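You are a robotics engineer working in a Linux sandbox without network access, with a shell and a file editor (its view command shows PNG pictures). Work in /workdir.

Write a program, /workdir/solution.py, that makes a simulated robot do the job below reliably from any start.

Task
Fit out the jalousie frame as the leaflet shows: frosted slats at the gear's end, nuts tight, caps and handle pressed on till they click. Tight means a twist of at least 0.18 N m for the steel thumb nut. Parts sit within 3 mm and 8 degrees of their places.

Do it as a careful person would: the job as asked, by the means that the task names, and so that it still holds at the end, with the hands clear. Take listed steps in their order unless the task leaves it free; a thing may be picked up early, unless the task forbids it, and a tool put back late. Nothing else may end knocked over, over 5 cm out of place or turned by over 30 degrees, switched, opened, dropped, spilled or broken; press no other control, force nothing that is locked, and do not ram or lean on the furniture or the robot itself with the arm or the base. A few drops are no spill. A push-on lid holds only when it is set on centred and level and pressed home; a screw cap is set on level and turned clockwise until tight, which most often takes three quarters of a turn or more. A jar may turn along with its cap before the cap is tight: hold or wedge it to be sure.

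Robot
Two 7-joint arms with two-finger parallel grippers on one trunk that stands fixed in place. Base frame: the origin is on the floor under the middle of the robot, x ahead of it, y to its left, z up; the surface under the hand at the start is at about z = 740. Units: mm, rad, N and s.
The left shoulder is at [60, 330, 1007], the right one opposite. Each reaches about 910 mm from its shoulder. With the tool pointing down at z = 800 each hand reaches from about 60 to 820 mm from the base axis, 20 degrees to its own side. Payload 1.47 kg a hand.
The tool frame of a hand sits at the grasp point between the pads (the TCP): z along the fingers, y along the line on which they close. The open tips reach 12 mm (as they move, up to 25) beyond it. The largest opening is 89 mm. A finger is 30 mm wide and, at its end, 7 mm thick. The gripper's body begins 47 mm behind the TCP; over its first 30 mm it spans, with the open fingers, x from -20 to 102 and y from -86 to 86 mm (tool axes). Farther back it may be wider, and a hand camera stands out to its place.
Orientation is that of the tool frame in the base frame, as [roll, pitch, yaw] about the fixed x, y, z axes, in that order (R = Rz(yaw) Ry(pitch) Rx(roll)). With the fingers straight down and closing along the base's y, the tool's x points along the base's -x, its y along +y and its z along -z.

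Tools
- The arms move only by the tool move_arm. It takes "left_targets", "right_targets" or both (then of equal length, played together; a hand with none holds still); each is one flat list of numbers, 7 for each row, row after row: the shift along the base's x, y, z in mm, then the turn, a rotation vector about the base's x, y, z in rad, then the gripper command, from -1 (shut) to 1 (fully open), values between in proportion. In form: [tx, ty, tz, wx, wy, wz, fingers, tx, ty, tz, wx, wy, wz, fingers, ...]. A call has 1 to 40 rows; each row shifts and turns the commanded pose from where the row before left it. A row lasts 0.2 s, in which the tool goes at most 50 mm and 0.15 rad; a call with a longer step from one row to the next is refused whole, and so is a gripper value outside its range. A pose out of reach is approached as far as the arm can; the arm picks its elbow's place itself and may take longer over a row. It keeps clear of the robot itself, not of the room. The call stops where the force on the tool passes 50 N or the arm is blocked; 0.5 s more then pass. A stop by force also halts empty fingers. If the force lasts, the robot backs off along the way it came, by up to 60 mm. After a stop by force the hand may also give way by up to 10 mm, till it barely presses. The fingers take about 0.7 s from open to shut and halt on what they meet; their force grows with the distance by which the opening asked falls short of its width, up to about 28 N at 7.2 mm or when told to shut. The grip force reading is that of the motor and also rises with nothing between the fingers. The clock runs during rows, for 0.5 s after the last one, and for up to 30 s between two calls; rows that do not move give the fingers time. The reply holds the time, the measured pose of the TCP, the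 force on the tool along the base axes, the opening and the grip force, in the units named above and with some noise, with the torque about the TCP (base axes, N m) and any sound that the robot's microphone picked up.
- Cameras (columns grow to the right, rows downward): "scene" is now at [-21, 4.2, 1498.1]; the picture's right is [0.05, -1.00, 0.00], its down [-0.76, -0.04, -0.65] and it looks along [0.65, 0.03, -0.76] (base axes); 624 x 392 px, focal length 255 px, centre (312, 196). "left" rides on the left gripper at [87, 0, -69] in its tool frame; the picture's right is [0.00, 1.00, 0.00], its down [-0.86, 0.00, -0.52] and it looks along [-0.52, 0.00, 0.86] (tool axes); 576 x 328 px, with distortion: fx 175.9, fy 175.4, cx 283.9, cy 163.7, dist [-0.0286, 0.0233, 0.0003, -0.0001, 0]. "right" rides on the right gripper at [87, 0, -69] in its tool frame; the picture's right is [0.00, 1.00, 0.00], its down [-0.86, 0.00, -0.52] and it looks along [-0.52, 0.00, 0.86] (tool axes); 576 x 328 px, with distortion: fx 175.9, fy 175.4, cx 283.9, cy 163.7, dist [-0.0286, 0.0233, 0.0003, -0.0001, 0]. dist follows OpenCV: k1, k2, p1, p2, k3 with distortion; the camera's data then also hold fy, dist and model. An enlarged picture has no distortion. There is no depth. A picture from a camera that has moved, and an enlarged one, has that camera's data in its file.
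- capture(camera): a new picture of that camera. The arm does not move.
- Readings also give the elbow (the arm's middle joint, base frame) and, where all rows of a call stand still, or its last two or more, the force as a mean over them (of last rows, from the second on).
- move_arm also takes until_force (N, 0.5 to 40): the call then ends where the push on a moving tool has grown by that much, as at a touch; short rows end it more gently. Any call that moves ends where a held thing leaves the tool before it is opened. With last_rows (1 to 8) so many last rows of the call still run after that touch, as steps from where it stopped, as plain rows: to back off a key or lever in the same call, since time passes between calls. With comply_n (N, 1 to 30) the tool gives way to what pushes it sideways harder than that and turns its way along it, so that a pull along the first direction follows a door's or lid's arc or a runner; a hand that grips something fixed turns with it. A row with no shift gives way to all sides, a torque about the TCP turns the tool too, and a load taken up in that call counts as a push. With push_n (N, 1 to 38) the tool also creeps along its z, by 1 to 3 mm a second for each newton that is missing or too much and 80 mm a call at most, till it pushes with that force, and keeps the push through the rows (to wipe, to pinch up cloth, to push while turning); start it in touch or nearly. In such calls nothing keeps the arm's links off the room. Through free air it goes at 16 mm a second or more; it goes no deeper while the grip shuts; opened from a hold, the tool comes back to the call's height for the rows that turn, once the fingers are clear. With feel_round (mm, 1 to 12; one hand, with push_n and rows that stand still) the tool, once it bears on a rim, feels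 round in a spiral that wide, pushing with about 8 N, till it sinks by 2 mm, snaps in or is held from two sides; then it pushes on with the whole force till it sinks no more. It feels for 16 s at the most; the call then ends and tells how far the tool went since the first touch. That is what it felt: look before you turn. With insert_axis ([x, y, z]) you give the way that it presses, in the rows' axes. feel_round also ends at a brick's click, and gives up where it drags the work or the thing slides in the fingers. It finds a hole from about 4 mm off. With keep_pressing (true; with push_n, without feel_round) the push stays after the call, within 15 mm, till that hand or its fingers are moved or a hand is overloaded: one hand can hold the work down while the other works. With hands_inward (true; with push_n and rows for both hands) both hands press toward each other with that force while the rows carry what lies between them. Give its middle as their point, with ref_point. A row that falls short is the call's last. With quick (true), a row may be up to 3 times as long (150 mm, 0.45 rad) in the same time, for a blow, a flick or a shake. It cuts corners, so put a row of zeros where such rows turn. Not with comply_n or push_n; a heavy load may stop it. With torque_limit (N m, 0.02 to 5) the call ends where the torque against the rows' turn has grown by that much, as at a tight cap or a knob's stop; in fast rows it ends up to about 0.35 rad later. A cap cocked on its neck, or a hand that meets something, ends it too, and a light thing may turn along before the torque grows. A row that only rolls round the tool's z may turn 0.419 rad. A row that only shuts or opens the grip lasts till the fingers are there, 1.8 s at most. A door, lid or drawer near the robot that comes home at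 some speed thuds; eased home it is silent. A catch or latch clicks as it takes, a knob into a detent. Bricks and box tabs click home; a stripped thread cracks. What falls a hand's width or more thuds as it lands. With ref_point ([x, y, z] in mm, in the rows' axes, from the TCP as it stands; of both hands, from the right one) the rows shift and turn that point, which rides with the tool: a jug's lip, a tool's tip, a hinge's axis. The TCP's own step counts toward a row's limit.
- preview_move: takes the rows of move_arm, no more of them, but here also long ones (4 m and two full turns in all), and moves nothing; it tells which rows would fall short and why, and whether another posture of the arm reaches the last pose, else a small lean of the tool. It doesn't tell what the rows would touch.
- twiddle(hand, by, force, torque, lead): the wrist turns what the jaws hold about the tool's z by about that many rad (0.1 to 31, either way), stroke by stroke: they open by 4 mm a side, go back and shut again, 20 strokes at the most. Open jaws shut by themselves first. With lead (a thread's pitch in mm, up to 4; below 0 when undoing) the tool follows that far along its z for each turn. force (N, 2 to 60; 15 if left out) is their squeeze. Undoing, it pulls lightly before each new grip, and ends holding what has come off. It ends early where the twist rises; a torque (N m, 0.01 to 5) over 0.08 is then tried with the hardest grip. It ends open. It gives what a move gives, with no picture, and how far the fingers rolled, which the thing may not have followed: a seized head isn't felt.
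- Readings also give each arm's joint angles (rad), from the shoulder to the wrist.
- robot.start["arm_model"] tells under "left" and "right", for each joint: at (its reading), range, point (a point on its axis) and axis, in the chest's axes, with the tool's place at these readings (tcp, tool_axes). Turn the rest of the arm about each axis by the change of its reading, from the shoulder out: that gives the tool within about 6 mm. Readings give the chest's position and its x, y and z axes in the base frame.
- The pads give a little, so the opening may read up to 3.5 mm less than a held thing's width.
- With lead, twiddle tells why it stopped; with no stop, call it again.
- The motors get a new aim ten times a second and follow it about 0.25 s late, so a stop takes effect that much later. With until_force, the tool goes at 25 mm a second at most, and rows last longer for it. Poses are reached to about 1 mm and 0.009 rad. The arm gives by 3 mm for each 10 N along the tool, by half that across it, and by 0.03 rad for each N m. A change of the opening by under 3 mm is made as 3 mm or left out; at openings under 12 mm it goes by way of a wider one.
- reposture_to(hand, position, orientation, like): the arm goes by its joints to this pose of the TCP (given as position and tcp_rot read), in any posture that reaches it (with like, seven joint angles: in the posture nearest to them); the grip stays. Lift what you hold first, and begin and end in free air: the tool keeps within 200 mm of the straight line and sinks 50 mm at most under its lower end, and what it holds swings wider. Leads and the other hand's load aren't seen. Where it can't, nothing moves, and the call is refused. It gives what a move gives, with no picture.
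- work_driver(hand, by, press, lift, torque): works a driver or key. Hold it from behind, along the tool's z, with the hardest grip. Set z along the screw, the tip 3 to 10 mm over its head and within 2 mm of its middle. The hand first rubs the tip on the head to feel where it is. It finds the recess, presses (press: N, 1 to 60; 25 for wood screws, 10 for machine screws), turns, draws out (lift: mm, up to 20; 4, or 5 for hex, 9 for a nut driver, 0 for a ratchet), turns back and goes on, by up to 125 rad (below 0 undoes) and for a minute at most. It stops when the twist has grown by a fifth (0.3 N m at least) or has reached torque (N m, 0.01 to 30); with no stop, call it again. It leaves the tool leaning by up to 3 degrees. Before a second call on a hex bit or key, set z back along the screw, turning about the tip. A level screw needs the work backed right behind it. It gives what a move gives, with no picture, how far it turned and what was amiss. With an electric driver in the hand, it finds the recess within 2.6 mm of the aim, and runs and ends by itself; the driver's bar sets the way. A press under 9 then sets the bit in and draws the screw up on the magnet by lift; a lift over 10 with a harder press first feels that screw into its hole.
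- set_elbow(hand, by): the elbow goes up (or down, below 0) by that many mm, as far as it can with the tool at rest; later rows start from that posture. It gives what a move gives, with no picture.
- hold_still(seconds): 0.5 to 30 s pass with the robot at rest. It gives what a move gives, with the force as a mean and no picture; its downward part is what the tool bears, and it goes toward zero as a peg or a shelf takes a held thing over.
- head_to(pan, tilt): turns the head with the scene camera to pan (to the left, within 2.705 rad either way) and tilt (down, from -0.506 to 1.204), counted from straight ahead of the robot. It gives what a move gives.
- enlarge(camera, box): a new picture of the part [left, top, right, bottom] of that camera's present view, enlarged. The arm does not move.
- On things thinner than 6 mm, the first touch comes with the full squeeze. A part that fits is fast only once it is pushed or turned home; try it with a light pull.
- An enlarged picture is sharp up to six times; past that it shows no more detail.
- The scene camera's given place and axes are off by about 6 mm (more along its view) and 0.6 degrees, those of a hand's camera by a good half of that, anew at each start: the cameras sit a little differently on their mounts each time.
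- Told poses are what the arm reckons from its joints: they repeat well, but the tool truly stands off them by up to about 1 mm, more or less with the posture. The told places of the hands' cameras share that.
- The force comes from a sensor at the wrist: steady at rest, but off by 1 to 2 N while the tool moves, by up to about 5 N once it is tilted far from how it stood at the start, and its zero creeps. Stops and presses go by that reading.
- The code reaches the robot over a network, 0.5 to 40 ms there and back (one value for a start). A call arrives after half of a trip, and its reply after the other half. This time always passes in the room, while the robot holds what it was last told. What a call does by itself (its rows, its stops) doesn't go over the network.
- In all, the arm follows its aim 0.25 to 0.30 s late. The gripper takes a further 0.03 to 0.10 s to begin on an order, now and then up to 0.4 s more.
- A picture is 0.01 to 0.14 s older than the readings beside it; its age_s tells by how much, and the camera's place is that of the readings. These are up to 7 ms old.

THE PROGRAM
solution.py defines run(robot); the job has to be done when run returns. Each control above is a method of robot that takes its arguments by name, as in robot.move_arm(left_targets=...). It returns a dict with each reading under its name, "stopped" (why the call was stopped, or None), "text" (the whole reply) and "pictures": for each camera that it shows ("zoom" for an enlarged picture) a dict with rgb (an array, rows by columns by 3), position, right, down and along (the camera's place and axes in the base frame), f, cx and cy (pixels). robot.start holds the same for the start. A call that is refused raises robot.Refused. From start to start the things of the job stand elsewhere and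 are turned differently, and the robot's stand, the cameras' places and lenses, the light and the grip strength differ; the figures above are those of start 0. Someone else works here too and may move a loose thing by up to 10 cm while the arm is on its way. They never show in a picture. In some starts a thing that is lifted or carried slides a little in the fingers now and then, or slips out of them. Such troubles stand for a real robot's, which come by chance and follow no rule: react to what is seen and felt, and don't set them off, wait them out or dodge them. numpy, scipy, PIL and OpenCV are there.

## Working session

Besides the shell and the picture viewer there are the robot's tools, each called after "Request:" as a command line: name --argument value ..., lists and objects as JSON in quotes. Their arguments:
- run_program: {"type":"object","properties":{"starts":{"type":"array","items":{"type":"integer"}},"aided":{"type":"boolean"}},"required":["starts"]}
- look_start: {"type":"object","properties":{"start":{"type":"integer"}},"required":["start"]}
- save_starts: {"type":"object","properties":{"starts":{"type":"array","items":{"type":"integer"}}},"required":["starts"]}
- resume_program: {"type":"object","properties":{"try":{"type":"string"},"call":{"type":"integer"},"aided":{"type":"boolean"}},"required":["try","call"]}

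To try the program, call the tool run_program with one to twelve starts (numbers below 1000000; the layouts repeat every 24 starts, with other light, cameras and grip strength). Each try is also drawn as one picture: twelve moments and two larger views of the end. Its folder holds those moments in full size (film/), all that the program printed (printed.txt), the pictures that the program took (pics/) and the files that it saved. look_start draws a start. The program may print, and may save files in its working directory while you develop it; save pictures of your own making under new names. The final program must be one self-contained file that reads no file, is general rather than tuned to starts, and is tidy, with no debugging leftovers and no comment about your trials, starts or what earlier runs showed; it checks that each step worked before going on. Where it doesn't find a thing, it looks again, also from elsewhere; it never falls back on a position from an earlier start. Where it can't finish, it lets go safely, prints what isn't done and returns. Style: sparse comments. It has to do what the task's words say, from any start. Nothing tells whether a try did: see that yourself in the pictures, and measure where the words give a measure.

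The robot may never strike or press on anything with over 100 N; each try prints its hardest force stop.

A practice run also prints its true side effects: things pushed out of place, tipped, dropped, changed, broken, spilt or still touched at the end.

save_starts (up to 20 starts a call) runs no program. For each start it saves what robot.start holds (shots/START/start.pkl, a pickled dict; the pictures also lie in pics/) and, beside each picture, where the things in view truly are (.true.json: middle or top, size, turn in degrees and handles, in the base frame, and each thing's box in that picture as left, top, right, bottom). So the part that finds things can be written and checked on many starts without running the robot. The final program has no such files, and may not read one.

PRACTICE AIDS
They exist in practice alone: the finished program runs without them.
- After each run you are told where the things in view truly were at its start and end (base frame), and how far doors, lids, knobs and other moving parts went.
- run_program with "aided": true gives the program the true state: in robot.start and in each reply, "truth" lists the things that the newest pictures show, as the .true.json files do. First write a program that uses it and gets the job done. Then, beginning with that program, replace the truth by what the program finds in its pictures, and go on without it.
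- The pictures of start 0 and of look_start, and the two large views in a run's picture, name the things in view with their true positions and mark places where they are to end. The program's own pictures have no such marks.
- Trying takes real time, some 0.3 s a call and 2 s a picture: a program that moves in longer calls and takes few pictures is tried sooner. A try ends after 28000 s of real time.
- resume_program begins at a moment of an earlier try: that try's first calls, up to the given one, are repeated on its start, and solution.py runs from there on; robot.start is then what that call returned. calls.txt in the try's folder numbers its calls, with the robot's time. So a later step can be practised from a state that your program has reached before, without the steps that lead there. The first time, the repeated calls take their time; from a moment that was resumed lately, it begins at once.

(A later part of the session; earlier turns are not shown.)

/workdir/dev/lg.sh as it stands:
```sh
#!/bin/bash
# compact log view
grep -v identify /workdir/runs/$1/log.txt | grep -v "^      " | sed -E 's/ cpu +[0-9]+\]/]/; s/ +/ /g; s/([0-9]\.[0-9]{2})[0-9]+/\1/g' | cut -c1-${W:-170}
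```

Request:
run_program --starts '[48,52,50,51]'

```text
start 48: the program ran to its end; ended at 1947 s after 1054 calls; force stops 0; side effects: none; picture: runs/022_start48/film.png
truly, at the start (base frame, mm): frosted glass slat middle [623.0, 419.0, 789.0], turned -92.0 degrees; frosted glass slat middle [723.0, 416.0, 789.0], turned -92.0 degrees; green glass slat middle [573.0, 420.0, 789.0], turned -92.0 degrees; green glass slat middle [673.0, 418.0, 789.0], turned -92.0 degrees; link bar middle [625.0, -187.0, 760.0], turned -86.0 degrees; link bar middle [629.0, -239.0, 760.0], turned -86.0 degrees; worm spindle middle [726.0, -412.0, 768.0], turned -57.0 degrees; gear housing middle [794.0, -238.0, 758.0], turned -139.0 degrees; keeper cap middle [555.0, -296.0, 758.0], turned -86.0 degrees; keeper cap middle [513.0, -299.0, 758.0], turned -86.0 degrees; keeper cap middle [651.0, -465.0, 749.0], turned 167.0 degrees; keeper cap middle [487.0, -453.0, 749.0], turned -136.0 degrees; steel thumb nut middle [598.0, -293.0, 765.0], turned -86.0 degrees; steel thumb nut middle [695.0, -326.0, 760.0], turned -20.0 degrees; tee handle middle [894.0, -311.0, 750.0], turned 169.0 degrees; slat holder middle [648.0, 418.0, 761.0], turned -92.0 degrees
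truly, at the end (base frame, mm): frosted glass slat middle [565.0, 75.0, 792.0], turned 90.0 degrees; frosted glass slat middle [625.0, 75.0, 791.0], turned 90.0 degrees; green glass slat middle [745.0, 76.0, 791.0], turned 90.0 degrees; green glass slat middle [685.0, 74.0, 791.0], turned 90.0 degrees; link bar middle [656.0, -70.0, 784.0], turned -90.0 degrees; link bar middle [655.0, 220.0, 784.0], turned 90.0 degrees; worm spindle middle [570.0, -125.0, 776.0], turned -72.0 degrees; gear housing middle [570.0, -125.0, 773.0], turned -91.0 degrees; keeper cap middle [745.0, 220.0, 798.0], turned -24.0 degrees; keeper cap middle [565.0, 220.0, 798.0], turned -25.0 degrees; keeper cap middle [745.0, -70.0, 798.0], turned -55.0 degrees; keeper cap middle [565.0, -70.0, 798.0], turned -1.0 degrees; steel thumb nut middle [610.0, -125.0, 781.0], turned -78.0 degrees; steel thumb nut middle [530.0, -125.0, 781.0], turned -85.0 degrees; tee handle middle [894.0, -311.0, 750.0], turned 169.0 degrees
Trying again: the slat has slipped.
Trying again: the bar has slipped.
Trying again: the nut has slipped.
Trying again: the nut is not where it was.
Trying again: there is no way to grip the handle.
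Trying again: there is no way to grip the handle.
Trying again: there is no way to grip the handle.
Trying again: there is no way to grip the handle.
Trying again: there is no way to grip the handle.
Trying again: there is no way to grip the handle.
Trying again: there is no way to grip the handle.
Trying again: there is no way to grip the handle.
Trying again: there is no way to grip the handle.
Trying again: there is no way to grip the handle.
Trying again: there is no way to grip the handle.
Trying again: there is no way to grip the handle.
Trying again: there is no way to grip the handle.
Trying again: there is no way to grip the handle.
Stopped: the handle could not be fitted. Not done: handle.

start 52: the program ran to its end; ended at 1878 s after 818 calls; force stops 0; side effects: none; picture: runs/022_start52/film.png
truly, at the start (base frame, mm): frosted glass slat middle [635.0, 335.0, 789.0], turned -80.0 degrees; frosted glass slat middle [734.0, 352.0, 789.0], turned -80.0 degrees; green glass slat middle [586.0, 327.0, 789.0], turned -80.0 degrees; green glass slat middle [685.0, 344.0, 789.0], turned -80.0 degrees; link bar middle [685.0, -322.0, 760.0], turned -86.0 degrees; link bar middle [685.0, -369.0, 760.0], turned -90.0 degrees; worm spindle middle [613.0, -284.0, 751.0], turned -2.0 degrees; gear housing middle [913.0, -404.0, 753.0], turned -7.0 degrees; keeper cap middle [607.0, -420.0, 758.0], turned -90.0 degrees; keeper cap middle [490.0, -436.0, 749.0], turned -5.0 degrees; keeper cap middle [549.0, -526.0, 749.0], turned 102.0 degrees; keeper cap middle [427.0, -376.0, 749.0], turned 179.0 degrees; steel thumb nut middle [650.0, -420.0, 765.0], turned -90.0 degrees; steel thumb nut middle [641.0, -515.0, 751.0], turned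 -1.0 degrees; tee handle middle [677.0, -568.0, 750.0], turned 175.0 degrees
truly, at the end (base frame, mm): frosted glass slat middle [566.0, -26.0, 791.0], turned -90.0 degrees; frosted glass slat middle [625.0, -26.0, 791.0], turned -90.0 degrees; green glass slat middle [685.0, -25.0, 792.0], turned -90.0 degrees; green glass slat middle [745.0, -26.0, 791.0], turned 90.0 degrees; link bar middle [656.0, -170.0, 784.0], turned -90.0 degrees; link bar middle [261.0, -36.0, 744.0], turned 1.0 degrees; worm spindle middle [613.0, -284.0, 751.0], turned -2.0 degrees; gear housing middle [395.0, 55.0, 753.0], turned 30.0 degrees; keeper cap middle [607.0, -420.0, 758.0], turned -90.0 degrees; keeper cap middle [490.0, -436.0, 749.0], turned -5.0 degrees; keeper cap middle [549.0, -526.0, 749.0], turned 102.0 degrees; keeper cap middle [427.0, -376.0, 749.0], turned 179.0 degrees; steel thumb nut middle [650.0, -420.0, 765.0], turned -90.0 degrees; steel thumb nut middle [641.0, -515.0, 751.0], turned -1.0 degrees; tee handle middle [677.0, -568.0, 750.0], turned 175.0 degrees
Trying again: the bar has moved.
Trying again: the bar is not where it was.
Trying again: the bar is not where it was.
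Trying again: there is no way to grip the bar.
Trying again: the bar is not where it was.
Trying again: the bar is not where it was.
Trying again: there is no way to grip the bar.
Trying again: the bar is not where it was.
Trying again: the bar was missed.
Trying again: the bar is not where it was.
Trying again: the bar is not where it was.
Trying again: the bar is not where it was.
Stopped: the bar could not be fitted. Not done: bar, cap, cap, cap, cap, spindle, housing, nut, nut, handle.

start 50: the program ran to its end; ended at 1796 s after 936 calls; force stops 0; side effects: none; picture: runs/022_start50/film.png
truly, at the start (base frame, mm): frosted glass slat middle [587.0, 403.0, 789.0], turned -98.0 degrees; frosted glass slat middle [686.0, 390.0, 789.0], turned -98.0 degrees; green glass slat middle [537.0, 410.0, 789.0], turned -98.0 degrees; green glass slat middle [636.0, 396.0, 789.0], turned -98.0 degrees; link bar middle [685.0, -217.0, 760.0], turned -90.0 degrees; link bar middle [685.0, -269.0, 760.0], turned -90.0 degrees; worm spindle middle [404.0, -261.0, 768.0], turned 39.0 degrees; gear housing middle [807.0, -342.0, 762.0], turned -81.0 degrees; keeper cap middle [592.0, -327.0, 758.0], turned 156.0 degrees; keeper cap middle [453.0, -238.0, 749.0], turned 66.0 degrees; keeper cap middle [519.0, -393.0, 749.0], turned -117.0 degrees; keeper cap middle [577.0, -449.0, 749.0], turned 34.0 degrees; steel thumb nut middle [637.0, -330.0, 760.0], turned 94.0 degrees; steel thumb nut middle [664.0, -508.0, 751.0], turned -6.0 degrees; tee handle middle [747.0, -469.0, 750.0], turned 79.0 degrees; fittings board middle [685.0, -295.0, 751.0], turned -90.0 degrees
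truly, at the end (base frame, mm): frosted glass slat middle [565.0, 74.0, 791.0], turned 90.0 degrees; frosted glass slat middle [626.0, 74.0, 791.0], turned 90.0 degrees; green glass slat middle [744.0, 75.0, 791.0], turned 90.0 degrees; green glass slat middle [684.0, 75.0, 791.0], turned 90.0 degrees; link bar middle [656.0, -70.0, 784.0], turned -90.0 degrees; link bar middle [655.0, 219.0, 784.0], turned 90.0 degrees; worm spindle middle [570.0, -125.0, 776.0], turned 158.0 degrees; gear housing middle [571.0, -125.0, 773.0], turned -90.0 degrees; keeper cap middle [565.0, 220.0, 798.0], turned -84.0 degrees; keeper cap middle [745.0, -70.0, 798.0], turned 66.0 degrees; keeper cap middle [745.0, 220.0, 798.0], turned -23.0 degrees; keeper cap middle [565.0, -70.0, 798.0], turned 64.0 degrees; steel thumb nut middle [610.0, -125.0, 781.0], turned -63.0 degrees; steel thumb nut middle [530.0, -125.0, 781.0], turned 20.0 degrees; tee handle middle [570.0, -125.0, 806.0], turned 90.0 degrees
Trying again: the bar has moved.
Trying again: the bar is not where it was.
Trying again: the cap has slipped.
Trying again: the cap is not where it was.
Trying again: the nut has slipped.
The jalousie is fitted out.

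start 51: the program ran to its end; ended at 1804 s after 971 calls; force stops 0; side effects: none; picture: runs/022_start51/film.png
truly, at the start (base frame, mm): frosted glass slat middle [631.0, 320.0, 789.0], turned -100.0 degrees; frosted glass slat middle [730.0, 302.0, 789.0], turned -100.0 degrees; green glass slat middle [582.0, 329.0, 789.0], turned -100.0 degrees; green glass slat middle [680.0, 311.0, 789.0], turned -100.0 degrees; link bar middle [705.0, -308.0, 760.0], turned -86.0 degrees; link bar middle [709.0, -360.0, 760.0], turned -86.0 degrees; worm spindle middle [715.0, -210.0, 768.0], turned -96.0 degrees; gear housing middle [849.0, -586.0, 753.0], turned 136.0 degrees; keeper cap middle [638.0, -430.0, 758.0], turned 138.0 degrees; keeper cap middle [580.0, -363.0, 758.0], turned 108.0 degrees; keeper cap middle [638.0, -466.0, 758.0], turned -86.0 degrees; keeper cap middle [509.0, -405.0, 749.0], turned -142.0 degrees; steel thumb nut middle [707.0, -416.0, 760.0], turned -164.0 degrees; steel thumb nut middle [700.0, -575.0, 751.0], turned -1.0 degrees; tee handle middle [779.0, -454.0, 757.0], turned 140.0 degrees
truly, at the end (base frame, mm): frosted glass slat middle [566.0, -25.0, 791.0], turned 90.0 degrees; frosted glass slat middle [625.0, -25.0, 791.0], turned 90.0 degrees; green glass slat middle [746.0, -25.0, 791.0], turned -90.0 degrees; green glass slat middle [685.0, -25.0, 791.0], turned -90.0 degrees; link bar middle [655.0, -170.0, 784.0], turned -90.0 degrees; link bar middle [656.0, 120.0, 784.0], turned 90.0 degrees; worm spindle middle [570.0, -225.0, 776.0], turned -126.0 degrees; gear housing middle [571.0, -225.0, 773.0], turned 89.0 degrees; keeper cap middle [745.0, 120.0, 798.0], turned -26.0 degrees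; keeper cap middle [745.0, -170.0, 798.0], turned -177.0 degrees; keeper cap middle [565.0, 120.0, 798.0], turned 20.0 degrees; keeper cap middle [565.0, -170.0, 798.0], turned -27.0 degrees; steel thumb nut middle [610.0, -225.0, 781.0], turned -48.0 degrees; steel thumb nut middle [530.0, -225.0, 781.0], turned -25.0 degrees; tee handle middle [570.0, -225.0, 806.0], turned 90.0 degrees
Trying again: the bar has slipped.
Trying again: the nut has slipped.
Trying again: the nut is not where it was.
Trying again: the nut has slipped.
Trying again: the nut has slipped.
The jalousie is fitted out.
```

```bash
cd /workdir; for s in 48 50 51; do echo "#### $s"; W=190 dev/lg.sh 022_start$s | grep -B5 -A3 "has slipped" | grep -vE "hover|=====|survey"; done
```

```text
#### 48
[ 211.9 102] examine slat 0.83 [721.95 415.84 789.47] [-1.47 -0.66 0. ] 0.0
[ 211.9 102] plan slat left final cost 1.7 leans 0/0 w 5 slack 18/11 [0. 0. 4.71] [ 0. 0. 20.] [624.73 74.92 815.99] [ 0. -0. -1.]
[ 229.3 111] grip 4.8 5 [ 0.08 0.15 -0.39] [ 0.6 -0.1 0.3]
[ 232.0 113] < move_arm {} | stopped in row 5 (left hand): the held thing left the tool; the commanded pose is now the measured one
Trying again: the slat has slipped.
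[ 243.7 123] examine slat 0.76 [721.28 416.1 789.47] [ -0.56 0.55 -30.01] 0.0
[ 243.7 123] plan slat left final cost 1.7 leans 0/0 w 5 slack 18/11 [0. 0. 4.71] [ 0. 0. 20.] [624.73 74.92 815.99] [ 0. -0. -1.]
--
[ 497.4 254] examine bar 0.79 [ 629.9 -238.83 760.38] [ 0.6 -0.98 0. ] 0.0
[ 497.4 254] plan bar right stage cost 6.8 leans 0/0 w 18 slack 18/11 [ 0. 0. 21.1] [0. 0. 1.] [355.44 75.45 766.6 ] [ 0. 0. -1.]
[ 513.3 262] grip 17.9 18 [ 0.42 -0.04 -0.29] [-0.1 -0.2 -0.1]
[ 517.6 265] < move_arm {} | heard: thud / stopped in row 2 (right hand): the held thing left the tool; the commanded pose is now the measured one
Trying again: the bar has slipped.
[ 528.6 275] examine bar 0.67 [ 631.82 -238.12 760.38] [ 2.47 0.55 -0.23] 0.0
[ 528.6 275] plan bar right stage cost 6.8 leans 0/0 w 18 slack 18/11 [ 0. 0. 21.1] [0. 0. 1.] [355.44 75.45 766.6 ] [ 0. 0. -1.]
--
[1108.8 660] examine nut 0.7 [ 599.16 -292.28 764.58] [ 0.71 -1.13 0. ] 0.0
[1108.8 660] plan nut right final cost 1.5 leans 0/0 w 25 slack 18/11 [ 0. 0. 20.99] [ 0. 0. 11.] [ 610.51 -124.45 813.31] [ 0. 0. -1.]
[1122.5 668] grip 25.5 25 [0.56 0.47 0.02] [-0.1 0. -0.1]
[1127.2 671] < reposture_to {'hand': 'right'} | stopped (right hand): the held thing left the tool; the commanded pose is now the measured one
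Trying again: the nut has slipped.
[1132.1 676] check 0.22 [ 0.02 -0.02 10.13] [-0.29 -0.11 0. ]
[1139.9 683] examine nut 0.34 [ 593.65 -131.87 776.73] [-16.63 -7.89 -4.53] 84.3
Trying again: the nut is not where it was.
#### 50
[ 669.3 383] examine cap 0.78 [ 518.87 -393.58 749. ] [-0.59 0.87 0. ] 0.0
[ 669.3 383] plan cap right final cost 2.3 leans 0/0 w 15 slack 18/11 [ 0. 0. 19.08] [0. 0. 1.] [564.74 -70.6 818.01] [ 0. -0. -1.]
[ 683.5 392] grip 15.2 15 [-0.11 -0.13 -0.03] [-0.1 -0.8 0.2]
[ 686.0 394] < move_arm {} | stopped in row 4 (right hand): the held thing left the tool; the commanded pose is now the measured one
Trying again: the cap has slipped.
[ 698.2 405] examine cap 0.08 [ 545.18 -368.1 747.84] [26.64 25.7 -1.19] 104.0
Trying again: the cap is not where it was.
--
[1349.5 737] examine nut 0.67 [ 663.4 -508.76 751.15] [-0.23 -0.06 -0. ] 76.0
[1349.5 737] plan nut right stage cost 2.9 leans 31/45 w 25 slack 18/11 [-0. 0. 20.99] [ 0. 0. 11.] [ 550.28 -471.25 781.84] [ 0.18 -0.68 -0.71]
[1364.6 746] grip 25.8 25 [0.21 0.67 0.29] [ 0.7 -0.7 0.1]
[1367.6 748] < move_arm {} | stopped in row 6 (right hand): the held thing left the tool; the commanded pose is now the measured one
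Trying again: the nut has slipped.
[1379.2 759] examine nut 0.75 [ 634.43 -492.74 756. ] [-28.74 15.35 4.88] 180.0
[1379.2 759] plan nut right stage cost 5.7 leans 25/60 w 15 slack 18/11 [-7. 0. 20.08] [ 0. 0. -6.] [ 536.92 -475.65 770.57] [ 0.75 -0.43 -0.5 ]
#### 51
[ 426.4 216] examine bar 0.8 [ 704.85 -307.16 760.51] [-0.52 -0.05 0. ] 0.0
[ 426.4 216] plan bar right final cost 3.5 leans 0/0 w 18 slack 18/11 [ 0. 0. 21.1] [0. 0. 1.] [ 655.19 -169.48 806.55] [ 0. 0. -1.]
[ 440.3 224] grip 18.0 18 [-0.19 0.43 -0.01] [ 0. 0.5 -0.1]
[ 442.6 226] < move_arm {} | stopped in row 3 (right hand): the held thing left the tool; the commanded pose is now the measured one
Trying again: the bar has slipped.
[ 453.6 236] examine bar 0.73 [ 704.16 -306.37 760.51] [-1.64 0.48 -0.23] 0.0
[ 453.6 236] plan bar right final cost 3.5 leans 0/0 w 18 slack 18/11 [ 0. 0. 21.1] [0. 0. 1.] [ 655.19 -169.48 806.55] [ 0. 0. -1.]
--
[1286.3 709] examine nut 0.68 [ 699.83 -574.27 751.15] [-0.09 0.15 -0. ] 76.0
[1286.3 709] plan nut right stage cost 3.0 leans 31/45 w 25 slack 18/11 [-0. 0. 20.99] [ 0. 0. 11.] [ 515.13 -569.62 781.84] [ 0. -0.71 -0.71]
[1300.9 718] grip 25.9 25 [-0.18 0.2 0.07] [-0.1 0.9 0. ]
[1303.7 720] < move_arm {} | stopped in row 5 (right hand): the held thing left the tool; the commanded pose is now the measured one
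Trying again: the nut has slipped.
[1314.6 731] examine nut 0.02 [ 664.67 -571.75 753.86] [-35.59 1.99 2.71] 84.2
Trying again: the nut is not where it was.
--
[1364.4 772] grip 15.7 15 [-0.48 0.14 0.38] [-0.3 0.7 0.3]
[1368.3 775] < REFUSED reposture_to was refused: it found no way there; nothing moved
[1370.2 776] < REFUSED reposture_to was refused: it found no way there; nothing moved
[1371.3 777] < reposture_to {'hand': 'right'} | stopped (right hand): the held thing left the tool; the commanded pose is now the measured one
Trying again: the nut has slipped.
[1383.0 789] examine nut 0.74 [ 689.71 -551.58 756. ] [29.78 -6.4 -3.82] 180.0
[1383.0 789] plan nut right stage cost 5.7 leans 25/60 w 15 slack 18/11 [-7. 0. 20.08] [ 0. 0. -6.] [ 505.2 -567.26 770.57] [ 0.43 -0.75 -0.5 ]
[1401.2 798] grip 15.1 15 [-0.4 0.08 -0.25] [-0.4 0.7 0.3]
[1404.2 800] < move_arm {} | stopped in row 6 (right hand): the held thing left the tool; the commanded pose is now the measured one
Trying again: the nut has slipped.
[1431.1 827] examine nut 0.58 [ 659.54 -546.13 751.15] [-0.09 -0.59 0. ] 76.0
[1447.4 835] examine nut 0.59 [ 659.58 -546.07 751.15] [0.04 0.06 0. ] 76.0
```

```bash
cd /workdir; W=150 dev/lg.sh 022_start52 | awk '/===== left bar/{f=1} f' | grep -vE "survey|=====" | head -60; W=150 dev/lg.sh 022_start48 | awk '/===== right handle/{f=1} f' | head -5
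```

```text
[ 437.0 237] examine bar 0.76 [ 685.31 -369.15 760.5 ] [-1.32 -0.56 -0. ] 0.0
[ 437.0 237] plan bar right stage cost 6.8 leans 0/0 w 18 slack 18/11 [ 0. 0. 21.1] [0. 0. 1.] [355.36 -25.17 766.6 ] [ 0. 0. -1.]
[ 446.7 241] hover 0.79 [-0.03 -0.14 0.01] [ 0. -0.05 -0.02]
[ 452.5 245] grip 18.0 18 [0.24 0.19 0.3 ] [-0.5 0. 0.5]
[ 460.7 252] held 0.8 [-0. 0.15 -1.8 ] 0.2 18.0
[ 464.9 254] set down [ 0.04 -0.12 0.31]
[ 482.1 267] examine bar 0.8 [354.88 -25.75 744.5 ] [-0.53 -0.45 -0.31] 0.0
[ 482.1 267] plan bar left final cost 4.5 leans 0/0 w 18 slack 18/11 [ 0. 0. 21.1] [0. 0. 1.] [654.56 119.42 806.48] [ 0. -0. -1.]
[ 491.6 272] hover 0.01 [ 0.41 0.16 -0. ] [-0.01 0. 0.58]
Trying again: the bar has moved.
[ 499.4 280] examine bar 0.01 [384.56 -37.29 744.5 ] [ 29.69 -11.54 -0. ] 0.0
Trying again: the bar is not where it was.
[ 548.9 305] examine bar 0.76 [874.29 18.99 744.5 ] [ 8.58 29.62 -7.46] 0.0
[ 558.2 313] examine handle 0.64 [ 677.35 -568.01 749.65] [-2.87 2.07 0. ] 112.0
[ 576.3 322] examine nut 0.47 [885.57 91.6 755.88] [ 7.48 -19.25 3.14] 89.2
[ 618.2 331] examine bar 0.77 [873.81 -9.61 744.5 ] [ 9.97 28.71 -7.51] 0.0
[ 654.3 340] examine bar 0.18 [537.25 656.66 744.5 ] [39.95 9.35 -0. ] 0.0
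[ 716.7 360] examine bar 0.66 [524.33 -42.3 765.35] [ -0.47 -10.15 -8.27] 1.7
[ 757.4 374] examine bar 0.8 [786.25 -40.88 762.08] [ -0.52 -9.97 -11.54] 3.1
Trying again: the bar is not where it was.
[ 806.5 397] examine bar 0.04 [ 559.38 -400.44 753.2 ] [ 5.57 -17.58 -0. ] 0.0
[ 816.1 405] examine nut 0.64 [ 641.69 -514.72 751.15] [-2.38 0.29 -0. ] 76.0
[ 825.4 413] examine handle 0.64 [ 677.23 -568.22 749.65] [-4.8 2.41 1.49] 112.0
[ 859.6 421] examine bar 0.03 [ 659.61 -484.75 753.2 ] [ 7.99 -9.74 -6.81] 0.0
[ 933.3 436] examine bar 0.45 [ 942.94 -300.53 744.5 ] [-17.8 0.79 -0. ] 0.0
[ 949.2 446] examine bar 0.42 [ 942.12 -300.86 744.5 ] [-0.82 -0.32 0. ] 0.0
[ 964.5 455] examine housing 0.59 [ 913.06 -403.98 753.5 ] [-0.91 -1.06 -0. ] 0.0
[ 964.5 455] plan housing right stage cost 4.1 leans 50/50 w 34 slack 18/11 [-7. 0. 16.52] [0. 0. 6.] [388.25 50.78 775.48] [ 0.66 0.38 -0.64]
[ 982.4 460] hover 0.56 [0.1 0.04 0.06] [-0.05 0.02 -0.09]
[ 989.7 464] grip 33.3 34 [-0.08 0.15 -0.14] [-0.6 0.5 0.3]
[ 995.0 467] < REFUSED reposture_to was refused: it found no way there; nothing moved
[ 996.9 468] < REFUSED reposture_to was refused: it found no way there; nothing moved
[1004.3 473] held 0.67 [-0.05 -0.07 0.4 ] 0.2 33.3
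[1008.9 475] set down [0.29 0.21 0.66]
[1025.7 489] examine bar 0.45 [ 940.02 -302.09 748.35] [-2.1 -1.23 3.85] 0.7
Trying again: there is no way to grip the bar.
[1044.2 499] examine bar 0.01 [ 938.79 -275.06 744.5 ] [-1.22 27.03 -3.85] 0.0
Trying again: the bar is not where it was.
[1088.4 522] examine bar 0.25 [536.64 656.99 742.96] [62.62 9.8 -1.54] 1.4
[1108.1 531] examine handle 0.64 [ 677.29 -568.01 749.65] [-4.8 2.67 1.48] 112.0
[1149.8 540] examine bar 0.23 [466.1 656.74 744.5 ] [66.55 9.73 -0. ] 0.0
[1263.9 563] examine bar 0.64 [525.19 -28.27 789.52] [ -0.56 -23.97 7.63] 2.6
[1281.6 570] examine bar 0.67 [524.27 -36.32 764.65] [ -0.92 -8.05 -24.88] 3.8
Trying again: the bar is not where it was.
[1332.4 593] examine bar 0.25 [503.15 656.41 744.5 ] [58.61 9.25 -0. ] 0.0
[1352.9 602] examine handle 0.6 [ 677.33 -568.19 749.65] [-4.82 2.5 1.49] 112.0
[1467.1 626] examine bar 0.66 [525.12 -30.59 792.18] [ -0.71 -26.5 10.28] 2.2
[1488.8 633] examine bar 0.51 [527.38 -9.71 792.87] [ 2.26 20.88 0.69] 9.4
Trying again: there is no way to grip the bar.
[1512.6 639] examine bar 0.76 [524.03 -32.13 764.01] [ -3.35 -22.42 -28.86] 6.1
Trying again: the bar is not where it was.
[1563.5 662] examine handle 0.62 [ 677.31 -568.24 749.65] [-4.75 2.4 1.48] 112.0
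[1585.6 673] examine bar 0.44 [653.36 124.8 801.31] [-4.65 -0.98 9.31] 1.2
[1602.2 679] examine bar 0.45 [650.21 124.55 801.72] [-3.14 -0.25 0.41] 0.9
[1602.2 679] plan bar left final cost 4.3 leans 1/0 w 18 slack 7/11 [ 0. 0. 21.1] [0. 0. 1.] [654.56 119.42 806.48] [ 0. -0. -1.]
[1613.0 683] hover 0.36 [-0.65 -1.38 0.01] [0. 0.01 0.02]
[1618.9 687] grip 0.0 18 [-0.09 0.38 -0.32] [-0.4 -0.2 0.2]
Trying again: the bar was missed.
[1622.6 691] check 0.09 [-0. 0.01 11.33] [-0.02 0.15 1.67]
[1630.9 699] examine bar 0.35 [635.24 124.49 808.89] [-14.32 1.32 7.16] 8.2
[1632.8 827] ===== right handle -85.0 -200.0
[1640.5 835] examine handle 0.58 [ 895.16 -310.53 749.65] [ 0.13 -0.18 -0. ] 112.0
Trying again: there is no way to grip the handle.
[1659.3 843] examine handle 0.51 [ 895.18 -310.48 749.65] [0.02 0.05 0. ] 112.0
Trying again: there is no way to grip the handle.
```

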